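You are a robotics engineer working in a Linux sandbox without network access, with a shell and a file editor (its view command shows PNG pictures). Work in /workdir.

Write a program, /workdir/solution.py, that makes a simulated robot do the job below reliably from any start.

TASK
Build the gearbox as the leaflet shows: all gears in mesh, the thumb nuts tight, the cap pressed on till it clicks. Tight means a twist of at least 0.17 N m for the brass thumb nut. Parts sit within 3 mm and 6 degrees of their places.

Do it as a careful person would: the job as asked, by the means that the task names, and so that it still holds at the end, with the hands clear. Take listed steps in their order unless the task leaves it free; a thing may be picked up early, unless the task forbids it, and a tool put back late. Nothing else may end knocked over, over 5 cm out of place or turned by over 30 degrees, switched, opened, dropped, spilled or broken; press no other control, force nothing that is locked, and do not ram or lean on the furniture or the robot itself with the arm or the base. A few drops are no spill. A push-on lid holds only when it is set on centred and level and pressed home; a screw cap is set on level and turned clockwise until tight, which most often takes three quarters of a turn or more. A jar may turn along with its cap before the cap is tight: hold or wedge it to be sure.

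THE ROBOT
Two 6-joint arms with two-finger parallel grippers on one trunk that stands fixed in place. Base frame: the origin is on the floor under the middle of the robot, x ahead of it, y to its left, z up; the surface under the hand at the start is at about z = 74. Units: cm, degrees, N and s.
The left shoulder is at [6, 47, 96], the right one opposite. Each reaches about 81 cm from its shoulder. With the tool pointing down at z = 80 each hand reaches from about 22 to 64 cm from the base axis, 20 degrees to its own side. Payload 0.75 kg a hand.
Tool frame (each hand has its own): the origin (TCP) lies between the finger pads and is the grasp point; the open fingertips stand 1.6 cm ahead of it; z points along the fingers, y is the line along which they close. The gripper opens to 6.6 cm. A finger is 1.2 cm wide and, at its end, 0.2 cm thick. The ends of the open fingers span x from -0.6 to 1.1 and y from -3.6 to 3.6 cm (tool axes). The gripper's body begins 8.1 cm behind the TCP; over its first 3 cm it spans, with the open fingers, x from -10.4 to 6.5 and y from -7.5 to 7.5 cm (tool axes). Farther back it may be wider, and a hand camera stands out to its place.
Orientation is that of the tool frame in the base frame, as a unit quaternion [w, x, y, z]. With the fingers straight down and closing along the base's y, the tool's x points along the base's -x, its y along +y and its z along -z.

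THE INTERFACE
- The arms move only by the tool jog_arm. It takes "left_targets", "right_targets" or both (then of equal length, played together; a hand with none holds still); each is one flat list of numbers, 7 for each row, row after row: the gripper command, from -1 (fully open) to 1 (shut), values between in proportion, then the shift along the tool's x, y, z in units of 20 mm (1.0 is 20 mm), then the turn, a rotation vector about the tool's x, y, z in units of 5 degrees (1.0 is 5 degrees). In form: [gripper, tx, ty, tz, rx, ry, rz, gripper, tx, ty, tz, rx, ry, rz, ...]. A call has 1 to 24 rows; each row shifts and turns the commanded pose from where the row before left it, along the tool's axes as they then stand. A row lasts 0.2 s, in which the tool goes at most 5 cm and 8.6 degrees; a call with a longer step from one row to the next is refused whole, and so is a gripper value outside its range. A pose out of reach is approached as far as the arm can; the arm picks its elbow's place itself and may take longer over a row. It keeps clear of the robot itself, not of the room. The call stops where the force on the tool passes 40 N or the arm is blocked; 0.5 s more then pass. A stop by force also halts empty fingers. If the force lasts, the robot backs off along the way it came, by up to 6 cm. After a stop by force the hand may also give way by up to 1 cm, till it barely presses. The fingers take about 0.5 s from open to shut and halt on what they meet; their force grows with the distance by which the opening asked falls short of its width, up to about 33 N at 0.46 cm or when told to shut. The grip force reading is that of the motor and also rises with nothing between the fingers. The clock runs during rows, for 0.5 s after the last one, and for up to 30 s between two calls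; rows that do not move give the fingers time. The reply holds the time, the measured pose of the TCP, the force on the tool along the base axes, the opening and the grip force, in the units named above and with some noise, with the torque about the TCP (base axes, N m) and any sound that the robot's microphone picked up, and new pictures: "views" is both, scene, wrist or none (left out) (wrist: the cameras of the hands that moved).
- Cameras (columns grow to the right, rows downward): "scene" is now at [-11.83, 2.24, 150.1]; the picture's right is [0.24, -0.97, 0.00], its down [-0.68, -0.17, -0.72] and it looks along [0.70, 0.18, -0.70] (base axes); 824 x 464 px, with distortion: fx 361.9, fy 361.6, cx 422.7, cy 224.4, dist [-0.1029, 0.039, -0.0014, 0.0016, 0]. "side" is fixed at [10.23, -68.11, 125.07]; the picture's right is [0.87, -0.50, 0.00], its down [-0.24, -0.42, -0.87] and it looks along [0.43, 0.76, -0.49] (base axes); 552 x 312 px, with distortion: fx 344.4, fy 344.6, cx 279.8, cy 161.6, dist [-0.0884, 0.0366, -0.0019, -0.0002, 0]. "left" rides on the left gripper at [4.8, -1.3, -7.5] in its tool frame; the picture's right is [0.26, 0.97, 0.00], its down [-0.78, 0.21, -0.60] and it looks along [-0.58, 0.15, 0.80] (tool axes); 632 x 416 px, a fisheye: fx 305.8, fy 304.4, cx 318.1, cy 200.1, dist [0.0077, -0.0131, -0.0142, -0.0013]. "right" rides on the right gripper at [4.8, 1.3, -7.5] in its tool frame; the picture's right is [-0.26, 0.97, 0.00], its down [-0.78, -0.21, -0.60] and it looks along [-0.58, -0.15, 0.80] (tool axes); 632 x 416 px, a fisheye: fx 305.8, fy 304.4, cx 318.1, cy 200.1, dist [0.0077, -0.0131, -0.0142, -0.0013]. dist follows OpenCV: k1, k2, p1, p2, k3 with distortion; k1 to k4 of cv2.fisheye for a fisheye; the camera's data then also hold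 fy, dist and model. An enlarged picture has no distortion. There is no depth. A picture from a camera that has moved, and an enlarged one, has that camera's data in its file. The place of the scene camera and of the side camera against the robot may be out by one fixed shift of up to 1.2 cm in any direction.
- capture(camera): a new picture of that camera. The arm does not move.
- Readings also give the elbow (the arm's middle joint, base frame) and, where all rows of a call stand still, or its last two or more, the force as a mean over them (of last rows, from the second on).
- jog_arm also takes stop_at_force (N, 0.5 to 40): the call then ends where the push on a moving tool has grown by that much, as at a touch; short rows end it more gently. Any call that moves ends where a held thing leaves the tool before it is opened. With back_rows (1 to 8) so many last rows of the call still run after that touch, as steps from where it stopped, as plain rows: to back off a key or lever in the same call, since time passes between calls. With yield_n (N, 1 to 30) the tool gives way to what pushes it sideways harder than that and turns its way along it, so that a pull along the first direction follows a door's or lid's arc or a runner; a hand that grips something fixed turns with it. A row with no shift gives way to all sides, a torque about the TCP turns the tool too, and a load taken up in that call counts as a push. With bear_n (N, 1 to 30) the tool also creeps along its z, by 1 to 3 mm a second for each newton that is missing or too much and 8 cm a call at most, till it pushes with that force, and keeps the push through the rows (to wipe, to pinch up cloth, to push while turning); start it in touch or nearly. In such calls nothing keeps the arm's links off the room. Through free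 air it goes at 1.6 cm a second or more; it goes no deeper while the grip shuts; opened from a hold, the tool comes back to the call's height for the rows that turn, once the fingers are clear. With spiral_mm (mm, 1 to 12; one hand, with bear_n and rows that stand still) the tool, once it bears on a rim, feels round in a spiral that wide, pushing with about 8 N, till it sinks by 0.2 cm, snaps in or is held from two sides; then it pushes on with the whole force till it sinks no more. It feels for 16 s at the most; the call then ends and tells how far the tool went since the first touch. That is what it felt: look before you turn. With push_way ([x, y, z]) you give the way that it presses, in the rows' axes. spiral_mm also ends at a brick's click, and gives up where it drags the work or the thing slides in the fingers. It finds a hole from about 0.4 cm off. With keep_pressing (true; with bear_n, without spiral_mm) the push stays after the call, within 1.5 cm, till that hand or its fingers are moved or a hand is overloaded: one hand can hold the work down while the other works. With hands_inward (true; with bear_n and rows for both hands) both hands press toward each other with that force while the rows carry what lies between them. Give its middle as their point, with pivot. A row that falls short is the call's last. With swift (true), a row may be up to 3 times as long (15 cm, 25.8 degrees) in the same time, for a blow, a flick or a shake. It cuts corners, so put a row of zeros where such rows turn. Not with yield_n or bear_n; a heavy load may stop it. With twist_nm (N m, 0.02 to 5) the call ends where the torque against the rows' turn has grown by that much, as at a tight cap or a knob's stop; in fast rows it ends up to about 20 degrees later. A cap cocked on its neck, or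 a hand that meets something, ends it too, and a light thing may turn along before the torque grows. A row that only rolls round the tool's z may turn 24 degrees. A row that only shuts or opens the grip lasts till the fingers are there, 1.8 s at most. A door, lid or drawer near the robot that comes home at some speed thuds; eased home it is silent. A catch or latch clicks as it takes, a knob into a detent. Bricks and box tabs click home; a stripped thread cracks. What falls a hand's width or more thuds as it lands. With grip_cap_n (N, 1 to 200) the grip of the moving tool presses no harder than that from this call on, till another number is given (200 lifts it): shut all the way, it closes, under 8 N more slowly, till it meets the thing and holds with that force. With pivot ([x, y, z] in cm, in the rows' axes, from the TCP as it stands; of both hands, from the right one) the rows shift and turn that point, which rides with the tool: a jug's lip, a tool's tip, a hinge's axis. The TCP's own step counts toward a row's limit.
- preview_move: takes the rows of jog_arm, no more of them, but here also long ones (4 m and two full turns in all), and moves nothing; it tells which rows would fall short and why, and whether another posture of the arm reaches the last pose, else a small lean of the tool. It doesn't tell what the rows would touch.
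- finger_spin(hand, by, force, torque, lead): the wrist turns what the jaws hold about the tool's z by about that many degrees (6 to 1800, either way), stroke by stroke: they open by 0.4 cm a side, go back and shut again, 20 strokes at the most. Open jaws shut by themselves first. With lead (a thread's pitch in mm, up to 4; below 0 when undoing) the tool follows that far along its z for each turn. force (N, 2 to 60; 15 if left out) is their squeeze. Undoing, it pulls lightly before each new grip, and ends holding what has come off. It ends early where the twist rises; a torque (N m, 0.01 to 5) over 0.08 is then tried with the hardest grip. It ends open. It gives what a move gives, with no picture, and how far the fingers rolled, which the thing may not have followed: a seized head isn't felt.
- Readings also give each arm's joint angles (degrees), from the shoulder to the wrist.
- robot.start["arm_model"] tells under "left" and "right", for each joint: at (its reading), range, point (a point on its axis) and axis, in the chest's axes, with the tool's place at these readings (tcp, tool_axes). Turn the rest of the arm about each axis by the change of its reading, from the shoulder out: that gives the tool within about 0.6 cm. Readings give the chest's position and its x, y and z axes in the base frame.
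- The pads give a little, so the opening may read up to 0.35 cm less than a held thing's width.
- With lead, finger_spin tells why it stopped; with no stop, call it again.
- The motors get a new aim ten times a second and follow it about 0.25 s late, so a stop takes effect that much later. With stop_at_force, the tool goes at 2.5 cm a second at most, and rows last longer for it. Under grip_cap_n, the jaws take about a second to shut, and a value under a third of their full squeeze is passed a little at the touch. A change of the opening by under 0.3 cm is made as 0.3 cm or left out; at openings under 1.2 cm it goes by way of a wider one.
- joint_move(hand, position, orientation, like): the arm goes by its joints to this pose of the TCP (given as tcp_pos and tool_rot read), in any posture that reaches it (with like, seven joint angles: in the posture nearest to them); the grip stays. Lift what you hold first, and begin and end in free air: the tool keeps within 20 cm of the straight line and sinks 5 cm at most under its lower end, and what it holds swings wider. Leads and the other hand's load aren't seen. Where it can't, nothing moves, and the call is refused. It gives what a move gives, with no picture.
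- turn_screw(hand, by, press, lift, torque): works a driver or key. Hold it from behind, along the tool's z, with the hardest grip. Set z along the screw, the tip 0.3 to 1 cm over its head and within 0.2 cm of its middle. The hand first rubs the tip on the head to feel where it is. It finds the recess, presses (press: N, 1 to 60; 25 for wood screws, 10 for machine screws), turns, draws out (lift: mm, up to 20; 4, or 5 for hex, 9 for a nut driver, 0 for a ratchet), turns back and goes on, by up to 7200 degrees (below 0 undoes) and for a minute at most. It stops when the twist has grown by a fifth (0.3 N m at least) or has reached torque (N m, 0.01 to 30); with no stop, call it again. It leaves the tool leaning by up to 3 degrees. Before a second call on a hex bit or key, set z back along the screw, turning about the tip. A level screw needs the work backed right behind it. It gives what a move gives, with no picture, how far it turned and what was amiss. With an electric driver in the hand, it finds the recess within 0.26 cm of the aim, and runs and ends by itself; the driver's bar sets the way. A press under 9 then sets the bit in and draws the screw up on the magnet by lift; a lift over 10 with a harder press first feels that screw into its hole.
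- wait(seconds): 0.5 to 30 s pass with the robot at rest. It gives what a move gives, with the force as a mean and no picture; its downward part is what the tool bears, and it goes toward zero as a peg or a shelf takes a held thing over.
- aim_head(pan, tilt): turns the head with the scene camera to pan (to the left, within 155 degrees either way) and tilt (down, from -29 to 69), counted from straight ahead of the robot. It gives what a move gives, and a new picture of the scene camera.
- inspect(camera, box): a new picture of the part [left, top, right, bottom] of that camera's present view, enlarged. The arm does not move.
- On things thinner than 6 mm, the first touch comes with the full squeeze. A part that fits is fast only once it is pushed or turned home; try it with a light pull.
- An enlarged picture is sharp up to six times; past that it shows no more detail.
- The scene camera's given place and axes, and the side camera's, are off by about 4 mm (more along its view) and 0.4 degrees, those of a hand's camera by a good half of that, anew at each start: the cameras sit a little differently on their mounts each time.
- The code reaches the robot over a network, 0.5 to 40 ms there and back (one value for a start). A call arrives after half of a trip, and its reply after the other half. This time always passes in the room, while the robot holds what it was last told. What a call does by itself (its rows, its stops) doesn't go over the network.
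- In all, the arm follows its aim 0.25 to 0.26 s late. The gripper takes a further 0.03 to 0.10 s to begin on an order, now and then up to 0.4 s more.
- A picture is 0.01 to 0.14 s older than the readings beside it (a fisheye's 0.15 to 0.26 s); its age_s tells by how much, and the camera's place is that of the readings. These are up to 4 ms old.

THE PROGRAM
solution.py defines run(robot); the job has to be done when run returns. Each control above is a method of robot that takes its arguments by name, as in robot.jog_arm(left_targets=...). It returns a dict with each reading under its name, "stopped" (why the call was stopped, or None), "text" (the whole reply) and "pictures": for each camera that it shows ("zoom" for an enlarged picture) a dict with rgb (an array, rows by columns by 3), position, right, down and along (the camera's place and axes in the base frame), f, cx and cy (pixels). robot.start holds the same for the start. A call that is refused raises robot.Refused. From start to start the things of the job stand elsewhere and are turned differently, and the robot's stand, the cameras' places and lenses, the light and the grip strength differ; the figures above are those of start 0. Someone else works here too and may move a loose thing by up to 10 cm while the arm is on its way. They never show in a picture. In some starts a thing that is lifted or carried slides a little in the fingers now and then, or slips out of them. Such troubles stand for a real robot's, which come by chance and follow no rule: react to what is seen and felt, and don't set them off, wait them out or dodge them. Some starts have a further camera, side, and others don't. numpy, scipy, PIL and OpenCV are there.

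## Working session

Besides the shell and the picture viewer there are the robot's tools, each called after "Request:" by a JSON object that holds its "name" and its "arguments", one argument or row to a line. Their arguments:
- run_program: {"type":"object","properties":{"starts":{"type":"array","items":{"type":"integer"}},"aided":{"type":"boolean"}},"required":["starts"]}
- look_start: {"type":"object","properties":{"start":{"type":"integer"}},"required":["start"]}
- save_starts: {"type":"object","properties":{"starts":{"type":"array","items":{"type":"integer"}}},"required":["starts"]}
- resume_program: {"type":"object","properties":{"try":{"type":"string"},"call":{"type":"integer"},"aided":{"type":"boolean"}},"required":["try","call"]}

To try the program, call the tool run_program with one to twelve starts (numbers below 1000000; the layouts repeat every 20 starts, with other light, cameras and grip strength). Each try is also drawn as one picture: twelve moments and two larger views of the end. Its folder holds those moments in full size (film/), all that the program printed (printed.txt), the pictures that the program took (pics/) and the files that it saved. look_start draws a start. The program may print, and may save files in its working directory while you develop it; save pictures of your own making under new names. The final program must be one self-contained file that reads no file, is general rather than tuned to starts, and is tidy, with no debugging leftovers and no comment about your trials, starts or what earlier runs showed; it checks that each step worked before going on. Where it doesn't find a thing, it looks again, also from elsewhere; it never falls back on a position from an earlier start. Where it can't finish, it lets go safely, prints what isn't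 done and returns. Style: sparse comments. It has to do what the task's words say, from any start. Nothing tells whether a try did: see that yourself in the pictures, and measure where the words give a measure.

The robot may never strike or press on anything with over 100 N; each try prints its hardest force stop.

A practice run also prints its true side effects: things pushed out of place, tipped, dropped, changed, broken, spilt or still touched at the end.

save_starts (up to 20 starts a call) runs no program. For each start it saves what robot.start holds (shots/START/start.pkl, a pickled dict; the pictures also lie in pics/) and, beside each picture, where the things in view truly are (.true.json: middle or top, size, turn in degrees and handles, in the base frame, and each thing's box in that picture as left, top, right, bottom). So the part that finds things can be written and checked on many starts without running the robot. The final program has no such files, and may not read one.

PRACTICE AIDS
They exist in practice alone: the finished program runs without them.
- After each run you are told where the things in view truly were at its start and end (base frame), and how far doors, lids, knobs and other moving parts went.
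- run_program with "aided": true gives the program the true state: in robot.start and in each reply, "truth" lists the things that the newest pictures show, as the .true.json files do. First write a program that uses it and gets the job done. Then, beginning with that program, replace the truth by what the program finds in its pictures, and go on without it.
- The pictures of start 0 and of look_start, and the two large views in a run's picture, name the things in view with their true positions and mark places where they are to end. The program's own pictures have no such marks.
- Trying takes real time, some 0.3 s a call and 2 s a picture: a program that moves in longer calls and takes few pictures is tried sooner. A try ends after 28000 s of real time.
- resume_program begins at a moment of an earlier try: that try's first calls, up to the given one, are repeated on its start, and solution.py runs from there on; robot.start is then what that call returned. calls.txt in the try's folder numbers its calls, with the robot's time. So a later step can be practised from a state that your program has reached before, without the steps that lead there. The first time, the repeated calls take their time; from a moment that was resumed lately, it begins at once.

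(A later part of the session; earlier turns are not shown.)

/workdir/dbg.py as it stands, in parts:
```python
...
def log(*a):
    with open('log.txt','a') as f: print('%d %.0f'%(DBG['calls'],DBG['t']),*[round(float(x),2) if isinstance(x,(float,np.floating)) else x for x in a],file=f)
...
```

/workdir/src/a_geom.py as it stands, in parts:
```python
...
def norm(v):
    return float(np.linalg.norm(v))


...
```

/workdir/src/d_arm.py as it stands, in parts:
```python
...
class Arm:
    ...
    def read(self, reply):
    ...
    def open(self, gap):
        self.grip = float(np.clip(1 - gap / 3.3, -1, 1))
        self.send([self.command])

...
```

```bash
cd /workdir && cat st3.py && for r in 040 042 043; do python3 st3.py $r; done 2>&1 | cut -c1-260
```

```text
import sys,re,glob,numpy as np
for d in sorted(glob.glob('runs/%s_start*'%sys.argv[1])):
    L=[l for l in open(d+'/log.txt') if '  END ' in l]; out=[]
    for l in L:
        m=re.match(r'(\d+) (\d+) +END (.*?) \[(.*?)\] (\S+) tilt (\S+) \[(.*?)\]',l)
        n=m.group(3); c=eval(m.group(4)); ft=eval(m.group(7))
        k={'gearbox base':'B','skate bearing':'b','ring gear':'R','planet gear':'p','sun gear':'S','three-armed cover':'C','hand crank':'K','brass thumb nut':'n','shaft cap':'cap'}.get(n)
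        if k: out.append('%s %.1f/%s'%(k,c[2],m.group(6)))
    print(d[-3:],m.group(1) if L else '',m.group(2) if L else '',' '.join(sorted(out)))
139 1516 1907 B 76.9/0 C 77.6/0 K 82.2/4 R 75.8/0 S 78.9/2 b 75.7/1 b 75.7/1 b 75.7/1 b 75.7/2 cap 82.4/2 n 79.5/0 n 79.5/0 n 79.5/0 p 76.5/1 p 76.5/1 p 76.5/2
140 1047 1308 B 76.9/0 C 77.6/0 K 82.3/2 R 75.8/0 S 78.9/0 b 75.6/0 b 75.6/0 b 75.7/1 b 75.7/1 cap 82.4/0 n 79.5/0 n 79.5/0 n 79.5/0 p 76.4/0 p 76.5/1 p 76.5/1
141 1062 1368 B 76.9/0 C 77.6/0 K 82.2/3 R 75.8/0 S 78.9/2 b 75.7/0 b 75.7/1 b 75.7/1 b 75.7/3 cap 82.4/2 n 79.5/0 n 79.5/0 n 79.5/0 p 76.5/0 p 76.5/1 p 76.5/3
142 1425 1655 B 76.9/0 C 77.6/0 K 75.7/0 R 75.8/0 S 78.9/1 b 75.6/0 b 75.7/1 b 75.7/1 b 75.7/2 cap 74.7/0 n 79.5/0 n 79.5/0 n 79.5/0 p 76.4/0 p 76.5/1 p 76.5/2
143 1050 1327 B 76.9/0 C 77.6/0 K 82.3/3 R 75.8/0 S 78.9/2 b 75.7/1 b 75.7/1 b 75.7/1 b 75.7/1 cap 82.4/2 n 79.5/0 n 79.5/0 n 79.5/0 p 76.5/1 p 76.5/1 p 76.5/1
144 1125 1389 B 76.9/0 C 77.6/0 K 82.3/1 R 75.8/0 S 78.9/0 b 75.6/0 b 75.7/1 b 75.7/2 b 75.7/3 cap 82.4/0 n 79.5/0 n 79.5/0 n 79.5/0 p 76.5/1 p 76.5/2 p 76.5/3
145 1259 1641 B 76.9/0 C 77.6/0 K 75.7/0 R 75.8/0 S 78.9/0 b 75.6/0 b 75.7/0 b 75.7/0 b 75.7/0 cap 74.7/0 n 74.8/0 n 79.5/0 n 79.5/0 p 76.4/0 p 76.5/0 p 76.5/0
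153 1138 1394 B 76.9/0 C 77.6/0 K 82.3/3 R 75.8/0 S 78.9/1 b 75.6/0 b 75.7/0 b 75.7/0 b 75.7/1 cap 82.4/1 n 79.5/0 n 79.5/0 n 79.5/0 p 76.5/0 p 76.5/0 p 76.5/1
155 1175 1428 B 76.9/0 C 77.6/0 K 75.7/0 R 75.8/0 S 78.9/0 b 75.6/0 b 75.7/0 b 75.7/1 b 75.7/4 cap 74.7/0 n 77.2/180 n 79.5/0 n 79.5/0 p 76.5/0 p 76.5/1 p 76.5/4
156 1131 1422 B 76.9/0 C 77.6/0 K 82.3/2 R 75.8/0 S 78.9/0 b 75.6/0 b 75.6/0 b 75.7/1 b 75.7/2 cap 82.4/0 n 79.5/0 n 79.5/0 n 79.5/0 p 76.4/0 p 76.5/1 p 76.5/2
157 1242 1536 B 76.9/0 C 77.6/0 K 82.3/1 R 75.8/0 S 78.9/0 b 75.6/0 b 75.6/0 b 75.7/1 b 75.7/1 cap 82.4/0 n 79.5/0 n 79.5/0 n 79.5/0 p 76.4/0 p 76.5/1 p 76.5/1
158 950 937 B 76.9/0 C 75.1/0 K 75.7/0 R 75.8/0 S 75.9/93 b 75.7/1 b 75.7/2 b 75.7/4 b 75.7/4 cap 74.7/0 n 74.8/0 n 74.8/0 n 74.8/0 p 76.5/1 p 76.5/2 p 76.5/4
162 1085 1308 B 76.9/0 C 77.6/0 K 82.3/2 R 75.8/0 S 78.9/0 b 75.6/0 b 75.6/0 b 75.7/0 b 75.7/1 cap 82.4/0 n 79.5/0 n 79.5/0 n 79.5/0 p 76.4/0 p 76.5/0 p 76.5/1
165 1102 1399 B 76.9/0 C 77.6/0 K 82.2/4 R 75.8/0 S 78.9/3 b 75.6/0 b 75.7/0 b 75.7/1 b 75.7/1 cap 82.4/3 n 79.5/0 n 79.5/0 n 79.5/0 p 76.4/0 p 76.5/0 p 76.5/1
166 1102 1368 B 76.9/0 C 77.6/0 K 82.3/3 R 75.8/0 S 78.9/2 b 75.7/0 b 75.7/1 b 75.7/1 b 75.7/2 cap 82.4/2 n 79.5/0 n 79.5/0 n 79.5/0 p 76.5/0 p 76.5/1 p 76.5/2
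167 1148 1493 B 76.9/0 C 77.6/0 K 82.3/1 R 75.8/0 S 78.9/0 b 75.6/0 b 75.7/0 b 75.7/1 b 75.8/0 cap 82.4/0 n 79.5/0 n 79.5/0 n 79.5/0 p 76.5/0 p 76.5/1 p 76.6/0
168 1083 990 B 77.0/1 C 75.1/0 K 75.7/0 R 74.6/0 S 77.6/0 b 75.7/1 b 75.8/1 b 75.9/3 b 76.5/5 cap 74.7/0 n 74.8/0 n 74.8/0 n 74.8/0 p 75.1/0 p 75.1/0 p 75.1/0
169 1059 1292 B 76.9/0 C 77.6/0 K 82.3/3 R 75.8/0 S 78.9/2 b 75.6/0 b 75.6/0 b 75.7/0 b 75.7/0 cap 82.4/2 n 79.5/0 n 79.5/0 n 79.5/0 p 76.4/0 p 76.5/0 p 76.5/0
170 1075 1374 B 76.9/0 C 77.6/0 K 82.3/3 R 75.8/0 S 78.9/2 b 75.7/0 b 75.7/0 b 75.7/1 b 75.7/2 cap 82.4/2 n 79.5/0 n 79.5/0 n 79.5/0 p 76.5/0 p 76.5/0 p 76.5/2
171 1476 1719 B 76.9/0 C 77.6/0 K 82.3/2 R 75.8/0 S 78.9/0 b 75.6/0 b 75.6/0 b 75.7/1 b 75.7/3 cap 82.4/1 n 79.5/0 n 79.5/0 n 79.5/0 p 76.4/0 p 76.5/1 p 76.5/3
172 458 457 B 77.6/6 C 75.1/0 K 75.7/0 R 74.6/0 S 77.6/0 b 75.5/0 b 76.4/5 b 76.8/6 b 77.1/1 cap 74.7/0 n 74.8/0 n 74.8/0 n 74.8/0 p 75.1/0 p 75.1/0 p 75.1/0
174 1237 1575 B 76.9/0 C 77.6/0 K 82.3/4 R 75.8/0 S 78.9/2 b 75.6/0 b 75.7/0 b 75.7/0 b 75.7/1 cap 82.4/2 n 79.5/0 n 79.5/0 n 79.5/0 p 76.5/0 p 76.5/0 p 76.5/1
175 1231 1511 B 76.9/0 C 77.6/0 K 82.2/4 R 75.8/0 S 78.9/2 b 75.7/0 b 75.7/1 b 75.7/1 b 75.7/2 cap 82.4/3 n 79.5/0 n 79.5/0 n 79.5/0 p 76.5/0 p 76.5/1 p 76.5/1
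178 601 566 B 5.9/22 C 75.1/0 K 75.7/0 R 74.6/0 S 77.6/0 b 3.5/23 b 4.2/21 b 5.5/22 b 74.3/0 cap 74.7/0 n 74.8/0 n 74.8/0 n 74.8/0 p 75.1/0 p 75.1/0 p 75.1/0
180 1062 1302 B 76.9/0 C 77.6/0 K 82.2/4 R 75.8/0 S 78.9/3 b 75.7/0 b 75.7/0 b 75.7/1 b 75.7/3 cap 82.4/3 n 79.5/0 n 79.5/0 n 79.5/0 p 76.5/0 p 76.5/0 p 76.5/3
181 274 356 B 76.9/0 C 75.1/0 K 75.7/0 R 74.6/0 S 77.6/0 b 75.5/0 b 75.5/0 b 75.5/0 b 75.5/0 cap 74.7/0 n 74.8/0 n 74.8/0 n 74.8/0 p 75.1/0 p 75.1/0 p 75.1/0
183 1192 1455 B 76.9/0 C 77.6/0 K 82.3/2 R 75.8/0 S 78.9/0 b 75.6/0 b 75.6/0 b 75.7/3 b 75.7/4 cap 82.4/0 n 79.5/0 n 79.5/0 n 79.5/0 p 76.4/0 p 76.5/3 p 76.5/4
184 955 1188 B 76.9/0 C 77.6/0 K 75.7/0 R 75.8/0 S 78.9/0 b 75.6/0 b 75.6/0 b 75.7/1 b 75.7/3 cap 74.7/0 n 75.2/90 n 79.5/0 n 79.5/0 p 76.4/0 p 76.5/1 p 76.5/3
188 1343 1601 B 76.9/0 C 77.6/0 K 82.4/1 R 75.8/0 S 78.9/2 b 75.6/0 b 75.7/1 b 75.7/2 b 75.8/5 cap 82.4/2 n 79.5/0 n 79.5/0 n 79.5/0 p 76.4/0 p 76.5/1 p 76.6/5
189 1025 1252 B 76.9/0 C 77.6/0 K 82.3/1 R 75.8/0 S 78.9/0 b 75.6/0 b 75.7/0 b 75.7/1 b 75.7/1 cap 82.4/0 n 79.5/0 n 79.5/0 n 79.5/0 p 76.5/0 p 76.5/1 p 76.5/1
192 1120 1428 B 76.9/0 C 77.6/0 K 82.2/4 R 75.8/0 S 78.9/3 b 75.6/0 b 75.7/0 b 75.7/1 b 75.7/1 cap 82.4/3 n 79.5/0 n 79.5/0 n 79.5/0 p 76.5/0 p 76.5/1 p 76.5/1
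193 1290 1572 B 76.9/0 C 77.6/0 K 82.3/3 R 75.8/0 S 78.9/1 b 75.6/0 b 75.7/0 b 75.7/0 b 75.7/1 cap 82.4/1 n 79.5/0 n 79.5/0 n 79.5/0 p 76.4/0 p 76.5/0 p 76.5/0
196 1118 1352 B 76.9/0 C 77.6/0 K 82.3/3 R 75.8/0 S 78.9/2 b 75.6/0 b 75.7/0 b 75.7/1 b 75.7/3 cap 82.4/2 n 79.5/0 n 79.5/0 n 79.5/0 p 76.5/0 p 76.5/1 p 76.5/3
197 1044 1325 B 76.9/0 C 77.6/0 K 82.3/2 R 75.8/0 S 78.9/0 b 75.6/0 b 75.6/0 b 75.7/0 b 75.7/0 cap 82.4/0 n 79.5/0 n 79.5/0 n 79.5/0 p 76.4/0 p 76.5/0 p 76.5/0
198 1217 1472 B 76.9/0 C 77.6/0 K 82.3/3 R 75.8/0 S 78.9/1 b 75.6/0 b 75.7/1 b 75.7/1 b 75.7/1 cap 82.4/1 n 79.5/0 n 79.5/0 n 79.5/0 p 76.4/0 p 76.5/1 p 76.5/1
199 1118 1432 B 76.9/0 C 77.6/0 K 82.2/5 R 75.8/0 S 78.9/3 b 75.7/0 b 75.7/0 b 75.7/1 b 75.7/3 cap 82.4/3 n 79.5/0 n 79.5/0 n 79.5/0 p 76.5/0 p 76.5/0 p 76.5/1
```

```bash
cd /workdir && cat dev.py && ls runs/043_start181 | head -30 && ls runs/043_start181/pics | head -30 && nproc && df -h /workdir | tail -1 && grep -n "SETBACK\|DRAG\|find_base" runs/043_start181/log.txt | head -30
```

```text
import pickle, json, glob, sys, os, time
for f in [f[9:] for f in sorted(glob.glob('/workdir/src/*.py'))]: exec(open('/workdir/'+f).read())
np.set_printoptions(suppress=True,linewidth=200,precision=2)
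def loadpic(f):
    if f.endswith('.pkl'): p=pickle.load(open(f,'rb'))[0]
    else:
        p=json.load(open(f[:-4]+'.json')); p['rgb']=cv2.imread(f)[:,:,::-1].copy()
    return View(p['rgb'],p['f'],(p['cx'],p['cy']),camera_pose(p))
def darkmask(v):
    m=np.uint8(cv2.GaussianBlur(v.rgb,(0,0),2).max(2)<48)
    m=cv2.morphologyEx(m,cv2.MORPH_OPEN,np.ones((9,9),np.uint8))
    n,l,st,_=cv2.connectedComponentsWithStats(m)
    for i in range(1,n):
        if st[i,4]>8000: v.masked|=np.uint8(l==i)
    v.masked=cv2.dilate(v.masked,np.ones((15,15),np.uint8))
def draw(v,parts,T,others=(),im=None,s=1,col=None):
    if im is None: im=cv2.resize(v.rgb[:,:,::-1],None,fx=s,fy=s,interpolation=cv2.INTER_CUBIC).copy()
    P,D=v.visible(parts,T,others)
    if len(P)==0: return im
    uv,n=v.normals(P,D,T); m,st=v.nearest_edges(uv,n,2)
    for (u,w),a,b in zip(uv,m,st):
        cv2.circle(im,(int(((u+.5)*s-.5)*16),int(((w+.5)*s-.5)*16)),16,col or ((0,255,0) if abs(a)<1 and b>.4 else (255,0,255)),-1,cv2.LINE_AA,4)
    return im
def tile(ims,cols,out,maxw=1900):
    h=max(i.shape[0] for i in ims); w=max(i.shape[1] for i in ims); rows=(len(ims)+cols-1)//cols
    M=np.zeros((rows*h,cols*w,3),np.uint8)
    for k,i in enumerate(ims):
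        r,c=divmod(k,cols); M[r*h:r*h+i.shape[0],c*w:c*w+i.shape[1]]=i
    if M.shape[1]>maxw: M=cv2.resize(M,None,fx=maxw/M.shape[1],fy=maxw/M.shape[1],interpolation=cv2.INTER_AREA)
    cv2.imwrite(out,M)
KIND={'gearbox base':'base','skate bearing':'bearing','ring gear':'ring','planet gear':'planet','sun gear':'sun','three-armed cover':'cover','hand crank':'crank','brass thumb nut':'nut','shaft cap':'cap'}
def true_pose(t):
    k=KIND[t['name']]; p=np.r_[t['centre'][:2],t['foot_top_z'][0]]
    if k=='base': p=p+1.4*heading(t['yaw'])
    if k=='crank': p=p-2.25*heading(t['yaw'])
    if k=='cover': return k,pose(p-1.3*heading(t['yaw']-90),yaw=t['yaw']-90)
    return k,pose(p,yaw=t['yaw'])
I4=np.eye(4)
def loadpk(f):
    d,T=pickle.load(open(f,'rb')); v=View(cv2.imdecode(d['rgb'],1),d['f'],d['centre'],d['T'])
    v.masked=np.unpackbits(d['masked'])[:v.masked.size].reshape(v.masked.shape); return v,T
def assembly_at(run,call):
    cps=[f for f in sorted(glob.glob(run+'/cp_*.pkl')) if int(os.path.basename(f)[3:7])<call]
    if not cps: return alone('base'),[]
    st=pickle.load(open(cps[-1],'rb')); return alone('base')+[(SHAPES[k],T) for k,T in st['fitted']],[k for k,T in st['fitted']]
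calls.txt
film
film.png
log.txt
pics
printed.txt
s
solution.py
000_left.json
000_left.png
000_right.json
000_right.png
000_scene.json
000_scene.png
000_side.json
000_side.png
003_scene.json
003_scene.png
004_zoom.json
004_zoom.png
005_zoom.json
005_zoom.png
006_zoom.json
006_zoom.png
007_zoom.json
007_zoom.png
008_zoom.json
008_zoom.png
009_zoom.json
009_zoom.png
013_zoom.json
013_zoom.png
016_zoom.json
016_zoom.png
020_zoom.json
020_zoom.png
023_zoom.json
023_zoom.png
2
/dev/vda        252G   18G   64G  22% /
5:48 55  find_base 0.78 0.78 [-1.44  0.53 -0.03  0.01  0.05  0.26] [-1.44  0.53 -0.04  0.01  0.04  0.26]
6:48 55  find_base 0.78 0.78 [-0.    0.    0.    0.01  0.03  0.  ] [-0.   -0.    0.    0.01  0.03  0.  ]
83:151 170  find_base 0.78 0.78 [-0.    0.    0.    0.01  0.03 -0.  ] [-0.   -0.    0.    0.01  0.03 -0.  ]
86:151 170 DRAG 0.94 right lean 14.0 width 1.29 [-18.09   4.51   0.  ]
96:162 192 SETBACK stopped in row 17 (right hand): the held thing left the tool; the commanded pose is now the measured one
98:175 202  find_base 0.1 0.28 [ 0.94  2.06  0.   -0.   -0.   -2.23] [-13.76   2.95  -0.    -0.    -0.01 -17.85]
101:175 202 DRAG 1.95 right lean 25.0 width 1.29 [-8.12 -3.51  0.  ]
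104:178 212 SETBACK the base is not where it was
106:190 224  find_base 0.1 0.28 [ 0.94  2.06 -0.   -0.    0.   -2.2 ] [-13.77   2.96  -0.    -0.    -0.01 -17.83]
109:190 224 DRAG 2.99 right lean 25.0 width 1.29 [-8.12 -3.51  0.  ]
112:193 234 SETBACK the base is not where it was
114:205 246  find_base 0.1 0.28 [ 0.95  2.08  0.   -0.   -0.   -2.04] [-13.76   2.96  -0.    -0.    -0.01 -17.81]
117:205 246 DRAG 3.06 right lean 25.0 width 1.29 [-8.12 -3.51  0.  ]
120:208 256 SETBACK the base is not where it was
122:220 267  find_base 0.1 0.28 [ 0.93  1.98  0.   -0.   -0.   -2.38] [-13.74   2.95  -0.    -0.    -0.01 -17.87]
125:220 267 DRAG 4.05 right lean 25.0 width 1.29 [-8.12 -3.51  0.  ]
128:223 278 SETBACK the base is not where it was
130:235 290  find_base 0.1 0.28 [ 0.93  2.08  0.   -0.   -0.   -2.21] [-13.76   2.96  -0.    -0.01  -0.01 -17.86]
133:235 290 DRAG 4.52 right lean 25.0 width 1.29 [-8.12 -3.51  0.  ]
136:238 300 SETBACK the base is not where it was
138:250 312  find_base 0.1 0.28 [ 0.94  2.07  0.   -0.    0.   -2.16] [-13.76   2.96  -0.    -0.    -0.01 -17.86]
141:250 312 DRAG 4.91 right lean 30.0 width 1.29 [-8.12 -3.51  0.  ]
144:253 322 SETBACK the base is not where it was
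146:265 334  find_base 0.1 0.27 [ 0.95  1.94 -0.   -0.    0.   -2.26] [-13.77   2.96  -0.    -0.01  -0.01 -17.83]
149:265 334 DRAG 5.66 right lean 25.0 width 1.29 [-8.12 -3.51  0.  ]
152:268 344 SETBACK the base is not where it was
```

```bash
cd /workdir && for r in 043_start188 043_start183 040_start155 043_start199 043_start180; do echo == $r; grep -n "TRUE planet\| place planet\|PICK sun\|PICK cover\|TRUE sun\|TRUE hand\|place crank\|place sun\|place cap\|TRUE shaft\|pressed" runs/$r/log.txt | awk '/planet/{f=1} f' | cut -c1-120; done
```

```text
== 043_start188
500:640 656   TRUE planet gear [36.8, 6.1, 76.5] 132.0 tilt 0 [75.3, 77.6]
501:640 656  place planet [-3.08 -1.79  1.34] 0.51
548:699 709   TRUE planet gear [36.7, -0.2, 76.5] 72.0 tilt 1 [75.3, 77.7]
549:699 709   TRUE planet gear [36.9, 6.0, 76.5] 132.0 tilt 0 [75.3, 77.6]
550:699 709  place planet [ 3.12 -1.78  1.43] 0.81
581:736 745   TRUE planet gear [42.2, 2.7, 76.6] 13.0 tilt 3 [75.3, 77.9]
582:736 745   TRUE planet gear [36.8, -0.2, 76.5] 72.0 tilt 1 [75.3, 77.7]
583:736 745   TRUE planet gear [36.9, 6.0, 76.5] 132.0 tilt 0 [75.3, 77.6]
584:736 745  place planet [0.01 3.57 1.52] 1.51
586:736 745 PICK sun [43.69 23.54 74.29] cost 0.08 left lean 7.0 stretch 42.5 52.81
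622:790 797 PICK sun [43.67 17.16 74.18] cost 0.16 left lean 7.0 stretch 46.16 53.34
645:818 831   TRUE sun gear [38.7, 2.7, 78.9] -92.0 tilt 2 [75.2, 82.6]
646:818 831  place sun [-0.    0.02  1.43] 1.73
651:823 838 PICK cover [ 53.62 -16.56  74.18] cost 1.74 right lean 20.0 stretch 47.96 55.13
943:1268 1514   TRUE hand crank [37.1, 4.0, 82.3] 148.0 tilt 5 [80.3, 84.2]
944:1268 1514  place crank [ 0.06 -0.12  6.99] 2.87
989:1323 1576   TRUE shaft cap [39.2, 2.7, 82.5] 42.0 tilt 2 [81.8, 83.3]
990:1323 1576  place cap [0.21 0.08 7.83] 1.0
1000:1334 1587  pressed [2.11 0.59 1.2 ]
1003:1338 1590   TRUE shaft cap [39.3, 2.7, 82.4] 42.0 tilt 2 [81.7, 83.2]
1004:1338 1590  place cap [0.14 0.14 7.79] 1.95
== 043_start183
408:540 561   TRUE planet gear [37.3, 2.7, 76.5] 51.0 tilt 4 [75.1, 77.9]
409:540 561  place planet [-3.14 -1.79  1.4 ] 4.25
436:572 595   TRUE planet gear [43.0, 0.3, 76.5] 23.0 tilt 0 [75.3, 77.6]
437:572 595   TRUE planet gear [37.3, 2.6, 76.5] 50.0 tilt 4 [75.1, 77.9]
438:572 595  place planet [0.01 3.59 1.36] 0.35
478:620 641   TRUE planet gear [43.1, 0.2, 76.5] 24.0 tilt 0 [75.3, 77.6]
479:620 641   TRUE planet gear [38.3, -3.7, 76.6] -128.0 tilt 2 [75.4, 77.9]
480:620 641   TRUE planet gear [37.4, 2.5, 76.5] 55.0 tilt 4 [75.1, 77.9]
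481:620 641  place planet [ 3.13 -1.81  1.55] 1.13
488:628 650  pressed [ 0.34 -0.11  0.14]
491:632 654   TRUE planet gear [43.1, 0.2, 76.5] 24.0 tilt 0 [75.3, 77.6]
492:632 654   TRUE planet gear [38.2, -3.6, 76.5] -128.0 tilt 3 [75.2, 77.8]
493:632 654   TRUE planet gear [37.4, 2.5, 76.5] 55.0 tilt 4 [75.1, 77.9]
494:632 654  place planet [ 3.11 -1.82  1.38] 1.32
496:632 654 PICK sun [34.92 22.21 74.19] cost 0.34 left lean 14.0 stretch 33.32 53.41
534:676 696   TRUE sun gear [39.7, -0.4, 79.0] 129.0 tilt 2 [75.4, 82.7]
535:676 696  place sun [0.01 0.01 1.56] 1.38
539:681 702  pressed [ 0.34  1.36 -0.53]
542:685 705   TRUE sun gear [39.6, -0.3, 78.9] 129.0 tilt 1 [75.3, 82.5]
543:685 705  place sun [0.01 0.01 1.46] 0.56
549:691 719 PICK cover [ 54.91 -17.13  74.19] cost 0.63 right lean 14.0 stretch 50.69 52.76
846:1134 1392   TRUE hand crank [41.0, -2.9, 82.2] -44.0 tilt 5 [80.2, 84.2]
847:1134 1392  place crank [ 0.01 -0.03  6.85] 4.5
876:1171 1429   TRUE shaft cap [39.3, -1.2, 82.5] -147.0 tilt 0 [81.8, 83.2]
877:1171 1429  place cap [ 0.04 -0.03  7.88] 0.37
888:1183 1442  pressed [0.88 0.1  0.13]
891:1187 1445   TRUE shaft cap [39.3, -1.2, 82.4] -147.0 tilt 0 [81.7, 83.1]
892:1187 1445  place cap [0.05 0.01 7.73] 0.6
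== 040_start155
400:534 554  place planet [-3.1  -1.79  1.35] 1.32
434:580 604   TRUE planet gear [38.2, -2.2, 76.5] 108.0 tilt 1 [75.3, 77.6]
435:580 604  place planet [-0.02  3.61  1.35] 0.38
462:611 640   TRUE planet gear [38.2, -2.2, 76.5] 107.0 tilt 1 [75.3, 77.6]
463:611 640  place planet [ 3.09 -1.8   1.42] 1.04
465:611 640 PICK sun [38.9  16.93 74.1 ] cost 0.31 left lean 14.0 stretch 40.07 52.4
535:691 713   TRUE sun gear [34.6, -2.2, 78.9] 26.0 tilt 0 [75.3, 82.5]
536:691 713  place sun [ 0.02 -0.01  1.41] 0.17
542:697 726 PICK cover [ 52.46 -23.51  74.1 ] cost 0.36 right lean 7.0 stretch 52.15 53.4
== 043_start199
390:512 537   TRUE planet gear [38.9, -3.1, 76.5] 98.0 tilt 1 [75.2, 77.7]
391:512 537  place planet [ 3.12 -1.82  1.35] 1.18
420:547 573   TRUE planet gear [40.0, 3.0, 76.5] 126.0 tilt 0 [75.3, 77.6]
421:547 573   TRUE planet gear [38.9, -3.1, 76.5] 97.0 tilt 1 [75.2, 77.7]
422:547 573  place planet [-3.1  -1.8   1.37] 0.3
448:579 603   TRUE planet gear [40.0, 3.0, 76.5] 126.0 tilt 0 [75.3, 77.6]
449:579 603   TRUE planet gear [38.9, -3.1, 76.5] 97.0 tilt 1 [75.2, 77.7]
450:579 603   TRUE planet gear [44.8, -0.9, 76.5] -25.0 tilt 0 [75.3, 77.6]
451:579 603  place planet [-0.01  3.6   1.47] 0.33
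453:579 603 PICK sun [45.21 16.86 74.06] cost 0.39 left lean 14.0 stretch 44.64 53.81
477:607 630   TRUE sun gear [41.3, -0.5, 79.0] -159.0 tilt 3 [75.2, 82.7]
478:607 630  place sun [-0.02 -0.02  1.42] 2.71
484:613 647 PICK cover [ 54.01 -26.39  74.06] cost 1.21 right lean 14.0 stretch 45.39 54.87
768:1068 1365   TRUE hand crank [43.0, -2.5, 82.2] -51.0 tilt 6 [80.1, 84.3]
769:1068 1365  place crank [0.2  0.11 6.89] 4.02
794:1099 1409   TRUE shaft cap [41.5, -0.8, 82.6] -136.0 tilt 3 [81.8, 83.3]
795:1099 1409  place cap [0.26 0.15 7.89] 2.86
805:1109 1419  pressed [0.68 0.   0.72]
808:1113 1422   TRUE shaft cap [41.6, -0.7, 82.4] -136.0 tilt 3 [81.7, 83.2]
809:1113 1422  place cap [0.25 0.19 7.74] 2.52
== 043_start180
363:469 475   TRUE planet gear [37.3, 2.4, 76.5] -40.0 tilt 3 [75.2, 77.8]
364:469 475  place planet [-3.11 -1.8   1.4 ] 1.81
395:507 511   TRUE planet gear [37.7, -3.8, 76.5] -71.0 tilt 1 [75.3, 77.7]
396:507 511   TRUE planet gear [37.3, 2.4, 76.5] -40.0 tilt 3 [75.2, 77.8]
397:507 511  place planet [ 3.13 -1.82  1.38] 0.57
423:539 543   TRUE planet gear [43.0, -0.5, 76.5] -41.0 tilt 1 [75.3, 77.6]
424:539 543   TRUE planet gear [37.8, -3.9, 76.5] -71.0 tilt 1 [75.3, 77.7]
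425:539 543   TRUE planet gear [37.4, 2.3, 76.5] -41.0 tilt 3 [75.2, 77.8]
426:539 543  place planet [0.01 3.6  1.4 ] 0.47
428:539 543 PICK sun [40.64 20.84 74.4 ] cost 0.35 left lean 14.0 stretch 38.68 53.4
452:568 572   TRUE sun gear [39.3, -0.7, 78.9] -87.0 tilt 1 [75.3, 82.6]
453:568 572  place sun [ 0.02 -0.01  1.38] 1.11
459:574 585 PICK cover [ 49.79 -17.32  74.4 ] cost 0.75 right lean 14.0 stretch 46.54 52.96
732:997 1229   TRUE hand crank [39.2, 1.5, 82.2] 93.0 tilt 8 [80.1, 84.3]
733:997 1229  place crank [-0.09 -0.04  6.86] 9.24
762:1035 1272   TRUE shaft cap [39.4, -0.8, 82.6] -107.0 tilt 3 [81.8, 83.4]
763:1035 1272  place cap [-0.28 -0.    7.86] 1.83
777:1053 1289  pressed [-1.29  1.54  0.51]
780:1057 1292   TRUE shaft cap [39.4, -0.8, 82.4] -107.0 tilt 3 [81.7, 83.2]
781:1057 1292  place cap [-0.28  0.04  7.64] 1.62
```

```bash
cd /workdir; ls shots/0/pics 2>/dev/null | head; python3 - <<'E'
import json,glob
f=sorted(glob.glob('/workdir/shots/*/pics/*scene.true.json'))[0]
for t in json.load(open(f)) if isinstance(json.load(open(f)),list) else json.load(open(f)).items(): print(str(t)[:330])
E
grep "END" runs/043_start199/log.txt
```

```text
01:45 Dec31: implemented run_down due/slow rows, snap, home thresholds; first full runs 038+ (mon.txt = load monitor)
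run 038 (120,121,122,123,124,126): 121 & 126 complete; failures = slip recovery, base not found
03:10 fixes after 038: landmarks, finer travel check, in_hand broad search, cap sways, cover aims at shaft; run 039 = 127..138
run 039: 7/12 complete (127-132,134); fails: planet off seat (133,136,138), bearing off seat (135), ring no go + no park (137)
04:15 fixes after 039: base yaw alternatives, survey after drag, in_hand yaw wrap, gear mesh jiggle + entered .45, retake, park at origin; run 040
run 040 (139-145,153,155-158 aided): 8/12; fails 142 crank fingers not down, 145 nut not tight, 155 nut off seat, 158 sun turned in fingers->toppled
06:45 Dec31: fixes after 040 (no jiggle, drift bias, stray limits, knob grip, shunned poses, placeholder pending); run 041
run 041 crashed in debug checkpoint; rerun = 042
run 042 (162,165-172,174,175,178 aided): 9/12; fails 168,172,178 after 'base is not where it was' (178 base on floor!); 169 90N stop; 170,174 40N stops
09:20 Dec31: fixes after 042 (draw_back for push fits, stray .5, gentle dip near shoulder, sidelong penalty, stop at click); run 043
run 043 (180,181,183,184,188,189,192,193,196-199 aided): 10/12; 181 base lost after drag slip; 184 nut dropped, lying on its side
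000_left.json
000_left.png
000_left.true.json
000_right.json
000_right.png
000_right.true.json
000_scene.json
000_scene.png
000_scene.true.json
000_side.json
('time_s', 0.0)
('things', [{'name': 'gearbox base', 'centre': [52.5, 2.8, 76.9], 'size': [17.4, 14.6, 5.8], 'yaw': -104.0, 'tilt': 0, 'foot_top_z': [74.0, 79.8], 'box': [448, 236, 519, 292]}, {'name': 'skate bearing', 'centre': [29.9, -6.8, 75.5], 'size': [2.2, 2.2, 0.7], 'yaw': -71.0, 'tilt': 0, 'foot_top_z': [75.2, 75.9], 'box': [504, 335, 5
1118 1432   END gearbox base [41.6, 0.9, 76.9] -99.0 tilt 0 [74.0, 79.8]
1118 1432   END skate bearing [39.1, -3.3, 75.7] -9.0 tilt 1 [75.3, 76.0]
1118 1432   END skate bearing [44.9, -1.0, 75.7] -83.0 tilt 0 [75.3, 76.0]
1118 1432   END skate bearing [40.1, 2.9, 75.7] -34.0 tilt 0 [75.3, 76.0]
1118 1432   END skate bearing [41.4, -0.5, 75.7] -22.0 tilt 3 [75.2, 76.1]
1118 1432   END ring gear [41.4, -0.5, 75.8] -134.0 tilt 0 [75.2, 76.4]
1118 1432   END planet gear [40.1, 2.9, 76.5] 140.0 tilt 0 [75.3, 77.6]
1118 1432   END planet gear [39.1, -3.3, 76.5] 110.0 tilt 1 [75.2, 77.7]
1118 1432   END planet gear [44.9, -1.0, 76.5] -12.0 tilt 0 [75.3, 77.6]
1118 1432   END sun gear [41.5, -0.6, 78.9] -172.0 tilt 3 [75.2, 82.7]
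1118 1432   END three-armed cover [42.2, 0.5, 77.6] 141.0 tilt 0 [76.5, 78.7]
1118 1432   END hand crank [43.0, -2.5, 82.2] -52.0 tilt 5 [80.3, 84.2]
1118 1432   END brass thumb nut [44.0, 2.8, 79.5] -134.0 tilt 0 [78.7, 80.3]
1118 1432   END brass thumb nut [42.9, -4.4, 79.5] -113.0 tilt 0 [78.7, 80.3]
1118 1432   END brass thumb nut [37.2, 0.2, 79.5] -22.0 tilt 0 [78.7, 80.3]
1118 1432   END shaft cap [41.6, -0.7, 82.4] -136.0 tilt 3 [81.7, 83.2]
```

View /workdir/runs/043_start199/film.png

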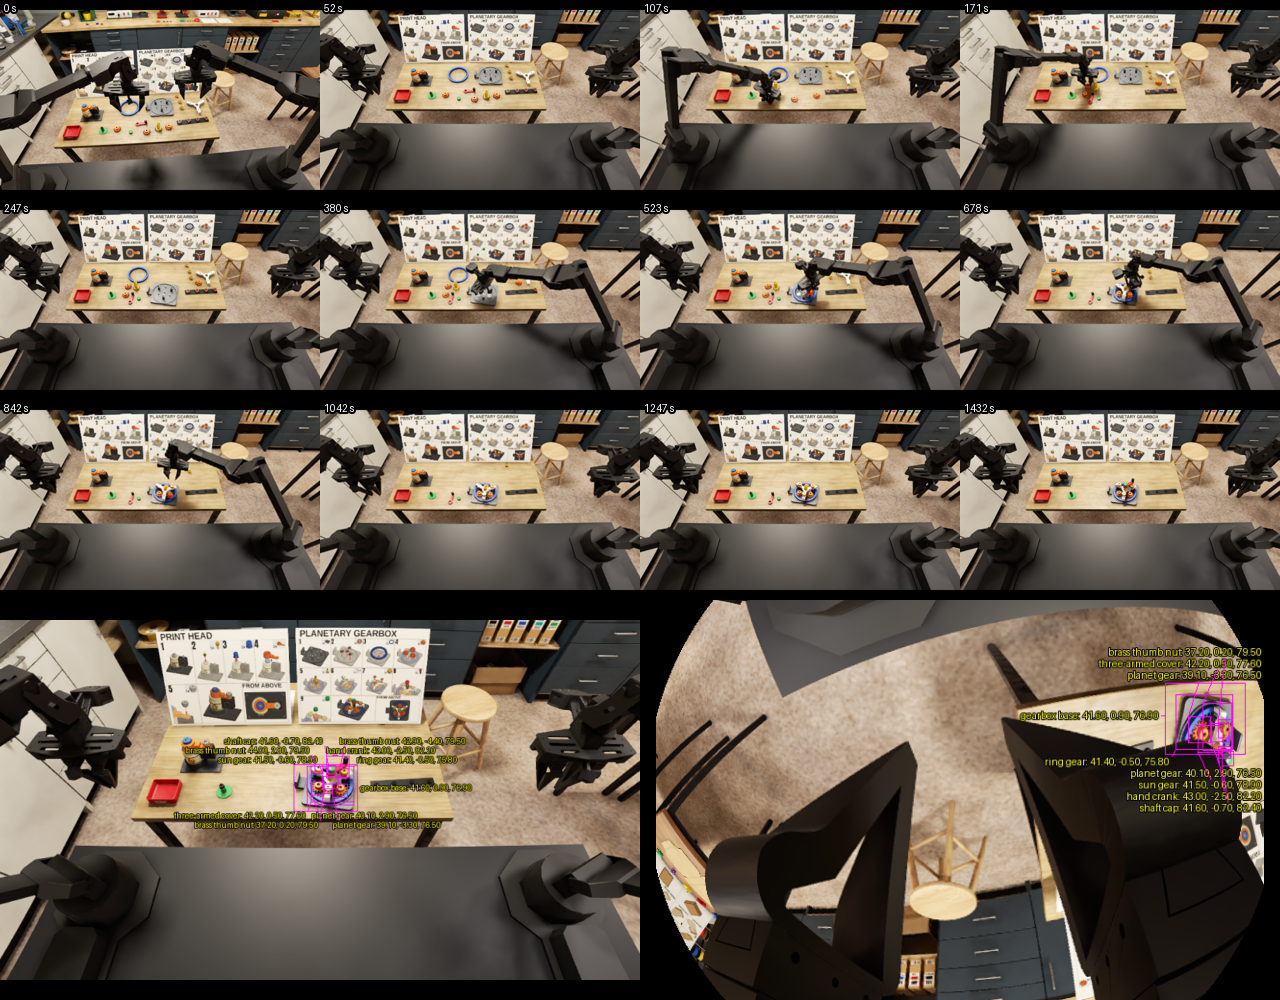

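```bash
cd /workdir && cat > st8.py <<'E'
import sys,re,glob,numpy as np
for run in sys.argv[1:]:
  for d in sorted(glob.glob('runs/%s_start*'%run)):
    L=open(d+'/log.txt').read().split('\n'); P={}
    for l in L:
        m=re.match(r'(\d+) (\d+) +END (.*?) \[(.*?)\] (\S+) tilt (\S+) \[(.*?)\]',l)
        if m: P.setdefault(m.group(3),[]).append((np.array(eval(m.group(4))),float(m.group(5)),int(m.group(6))))
    if 'shaft cap' not in P or P['shaft cap'][0][0][2]<82: continue
    ax=np.mean([p[0][:2] for p in P['brass thumb nut']],0)
    cap=P['shaft cap'][0]; k=P['hand crank'][0]; hub=k[0][:2]-2.25*np.array([np.cos(np.radians(k[1])),np.sin(np.radians(k[1]))])
    meas=[l.split('place cap')[1] for l in L if ' place cap' in l]
    sh=[l.split('shaft')[1][:28] for l in L if ' shaft 0' in l]
    ts=[l.split('tilt')[1][:3] for l in L if 'TRUE sun' in l]
    print(d[-3:],'cap off %.2f tilt %d | hub off %.2f tilt %d |'%(np.linalg.norm(cap[0][:2]-ax),cap[2],np.linalg.norm(hub-ax),k[2]),'sun tilt',ts[-1],'| meas',[m[:22] for m in (meas[0],meas[-1])],sh)
E
python3 st8.py 040 042 043 | cut -c1-230
```

```text
139 cap off 0.24 tilt 2 | hub off 0.26 tilt 4 | sun tilt  2  | meas [' [0.07 0.25 7.88] 1.7', ' [-0.01  0.25  7.79] 2'] [' 0.7 [ 0.01 -0.01 -0.    0.0', ' 0.52 [ 0.1   0.03  0.01  1.', ' 0.59 [ 0.12  0.08  0.    0.']
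140 cap off 0.05 tilt 0 | hub off 0.06 tilt 2 | sun tilt  1  | meas [' [0.1  0.02 7.91] 1.32', ' [-0.06  0.02  7.69] 1'] [' 0.65 [ 0.01  0.    0.   -0.', ' 0.57 [-0.02  0.05  0.01 -0.', ' 0.64 [-0.01 -0.03  0.01 -0.']
141 cap off 0.19 tilt 2 | hub off 0.21 tilt 3 | sun tilt  1  | meas [' [0.08 0.06 7.85] 1.03', ' [0.12 0.1  7.73] 1.55'] [' 0.79 [ 0.05 -0.01  0.01  0.', ' 0.63 [-0.05 -0.03  0.01 -0.', ' 0.67 [ 0.   -0.09  0.01  0.']
143 cap off 0.19 tilt 2 | hub off 0.28 tilt 3 | sun tilt  1  | meas [' [0.11 0.05 7.83] 0.82', ' [0.15 0.09 7.78] 1.35'] [' 0.64 [-0.01  0.01 -0.    0.', ' 0.61 [ 0.01 -0.02  0.01  0.', ' 0.63 [ 0.05 -0.03  0.    0.']
144 cap off 0.11 tilt 0 | hub off 0.04 tilt 1 | sun tilt  2  | meas [' [0.14 0.15 7.91] 1.57', ' [-0.06  0.08  7.69] 0'] [' 0.63 [ 0.01 -0.   -0.01  0.', ' 0.4 [-0.03  0.04  0.01  0.8', ' 0.47 [-0.24  0.12  0.   -0.']
153 cap off 0.19 tilt 1 | hub off 0.21 tilt 3 | sun tilt  0  | meas [' [0.05 0.02 7.86] 0.75', ' [0.09 0.04 7.76] 1.33'] [' 0.72 [-0.02 -0.04 -0.    0.', ' 0.7 [ 0.01  0.04  0.01 -0.2', ' 0.6 [ 0.06 -0.05  0.    0.1']
156 cap off 0.05 tilt 0 | hub off 0.04 tilt 2 | sun tilt  0  | meas [' [0.08 0.01 7.84] 0.81', ' [ 0.04 -0.03  7.78] 0'] [' 0.73 [ 0.01 -0.   -0.01  0.', ' 0.79 [-0.05 -0.01  0.01 -0.', ' 0.66 [ 0.03 -0.12  0.   -0.']
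157 cap off 0.07 tilt 0 | hub off 0.05 tilt 1 | sun tilt  1  | meas [' [-0.05  0.1   7.71] 2', ' [-0.03  0.12  7.63] 1'] [' 0.81 [-0.01 -0.01 -0.    0.', ' 0.74 [ 0.13  0.03  0.01  0.', ' 0.59 [-0.1   0.    0.01 -0.']
162 cap off 0.03 tilt 0 | hub off 0.01 tilt 2 | sun tilt  1  | meas [' [0.   0.04 7.86] 0.57', ' [ 0.03 -0.02  7.77] 0'] [' 0.82 [-0.05 -0.02  0.01  0.', ' 0.71 [0.14 0.11 0.01 0.25 0', ' 0.66 [-0.05 -0.02  0.01  0.']
165 cap off 0.29 tilt 3 | hub off 0.33 tilt 4 | sun tilt  1  | meas [' [ 0.19 -0.03  7.91] 1', ' [0.25 0.05 7.78] 2.65'] [' 0.78 [-0.01 -0.01  0.01  0.', ' 0.7 [0.06 0.02 0.01 0.87 0.', ' 0.61 [-0.04 -0.08  0.    0.']
166 cap off 0.22 tilt 2 | hub off 0.27 tilt 3 | sun tilt  1  | meas [' [-0.02  0.09  7.82] 0', ' [-0.16  0.16  7.61] 0'] [' 0.78 [-0.01 -0.05 -0.01  0.', ' 0.83 [ 0.01  0.13  0.    0.', ' 0.74 [ 0.04 -0.03  0.    0.']
167 cap off 0.07 tilt 0 | hub off 0.03 tilt 1 | sun tilt  2  | meas [' [-0.05 -0.    7.84] 0', ' [-0.   -0.02  7.7 ] 0'] [' 0.76 [ 0.01  0.01 -0.    0.', ' 0.69 [-0.   -0.01  0.01 -0.', ' 0.74 [-0.12 -0.04  0.01 -0.', ' 0.62 [-0.1
169 cap off 0.20 tilt 2 | hub off 0.29 tilt 3 | sun tilt  1  | meas [' [-0.21 -0.08  7.93] 1', ' [-0.22 -0.1   7.86] 0'] [' 0.84 [ 0.01  0.02  0.    0.', ' 0.71 [-0.06  0.01  0.01  0.', ' 0.58 [-0.26 -0.04 -0.    0.']
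170 cap off 0.18 tilt 2 | hub off 0.25 tilt 3 | sun tilt  2  | meas [' [0.03 0.07 7.91] 0.78', ' [-0.11  0.19  7.82] 2'] [' 0.61 [ 0.03 -0.   -0.01 -0.', ' 0.53 [-0.03  0.07  0.01  0.', ' 0.54 [-0.01  0.01  0.    0.']
171 cap off 0.12 tilt 1 | hub off 0.15 tilt 2 | sun tilt  2  | meas [' [0.14 0.05 7.88] 1.5', ' [-0.    0.11  7.7 ] 0'] [' 0.82 [-0.02 -0.01  0.01 -0.', ' 0.71 [ 0.01  0.01  0.01 -1.', ' 0.57 [ 0.01 -0.33 -0.    0.']
174 cap off 0.27 tilt 2 | hub off 0.28 tilt 4 | sun tilt  1  | meas [' [0.16 0.28 7.87] 2.09', ' [0.08 0.27 7.72] 1.5'] [' 0.66 [-0.01 -0.   -0.01  0.', ' 0.61 [-0.    0.08  0.01  0.', ' 0.37 [ 0.2  -0.12  0.    0.']
175 cap off 0.28 tilt 3 | hub off 0.33 tilt 4 | sun tilt  2  | meas [' [-0.08  0.2   7.85] 2', ' [-0.22  0.1   7.79] 2'] [' 0.75 [ 0.04  0.05  0.01 -0.', ' 0.68 [-0.03 -0.01  0.01  0.', ' 0.58 [-0.09 -0.14 -0.    0.']
180 cap off 0.33 tilt 3 | hub off 0.39 tilt 4 | sun tilt  1  | meas [' [-0.28 -0.    7.86] 1', ' [-0.28  0.04  7.64] 1'] [' 0.69 [-0.01 -0.02 -0.    0.', ' 0.65 [ 0.02 -0.    0.01 -0.', ' 0.45 [ 0.25 -0.04 -0.   -0.']
183 cap off 0.03 tilt 0 | hub off 0.03 tilt 2 | sun tilt  1  | meas [' [ 0.04 -0.03  7.88] 0', ' [0.05 0.01 7.73] 0.6'] [' 0.77 [ 0.01 -0.04 -0.01  0.', ' 0.75 [ 0.02  0.1   0.01 -0.', ' 0.68 [-0.05 -0.07  0.   -0.']
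188 cap off 0.21 tilt 2 | hub off 0.24 tilt 1 | sun tilt  2  | meas [' [0.21 0.08 7.83] 1.0', ' [0.14 0.14 7.79] 1.95'] [' 0.7 [ 0.02 -0.01  0.    0.1', ' 0.47 [-0.04  0.07  0.01  1.', ' 0.51 [-0.18  0.07  0.    0.']
189 cap off 0.07 tilt 0 | hub off 0.06 tilt 1 | sun tilt  0  | meas [' [ 0.01 -0.03  7.87] 0', ' [0.07 0.01 7.73] 0.17'] [' 0.75 [ 0.04 -0.02 -0.01  0.', ' 0.79 [-0.04  0.08  0.01  0.', ' 0.48 [ 0.08  0.07  0.   -0.']
192 cap off 0.33 tilt 3 | hub off 0.37 tilt 4 | sun tilt  0  | meas [' [-0.19 -0.15  7.89] 2', ' [-0.12 -0.12  7.68] 3'] [' 0.73 [-0.03  0.03 -0.    0.', ' 0.71 [ 0.03 -0.03  0.01  0.', ' 0.43 [ 0.02  0.31 -0.   -0.']
193 cap off 0.18 tilt 1 | hub off 0.21 tilt 3 | sun tilt  1  | meas [' [0.03 0.01 7.85] 0.71', ' [0.09 0.05 7.78] 1.32'] [' 0.72 [ 0.01 -0.09 -0.01  0.', ' 0.51 [ 0.1   0.04  0.01 -0.', ' 0.5 [ 0.07 -0.03  0.01  0.0']
196 cap off 0.22 tilt 2 | hub off 0.27 tilt 3 | sun tilt  1  | meas [' [0.15 0.03 7.9 ] 1.47', ' [0.16 0.02 7.76] 1.75'] [' 0.74 [ 0.02 -0.   -0.01 -0.', ' 0.63 [ 0.03  0.02  0.01 -0.', ' 0.46 [-0.19 -0.19 -0.   -0.']
197 cap off 0.11 tilt 0 | hub off 0.11 tilt 2 | sun tilt  1  | meas [' [ 0.03 -0.03  7.86] 1', ' [ 0.02 -0.    7.69] 0'] [' 0.84 [-0.01 -0.02  0.    0.', ' 0.77 [ 0.09  0.05  0.01  0.', ' 0.71 [-0.05 -0.    0.01 -0.']
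198 cap off 0.14 tilt 1 | hub off 0.23 tilt 3 | sun tilt  2  | meas [' [ 0.14 -0.16  7.87] 1', ' [ 0.14 -0.06  7.75] 1'] [' 0.67 [ 0.01  0.    0.    0.', ' 0.45 [ 0.03  0.06  0.    0.', ' 0.48 [ 0.05 -0.    0.    0.']
199 cap off 0.33 tilt 3 | hub off 0.36 tilt 5 | sun tilt  3  | meas [' [0.26 0.15 7.89] 2.86', ' [0.25 0.19 7.74] 2.52'] [' 0.74 [ 0.02 -0.02  0.    0.', ' 0.51 [ 0.11  0.07 -0.    1.', ' 0.46 [-0.   -0.06 -0.    0.']
```

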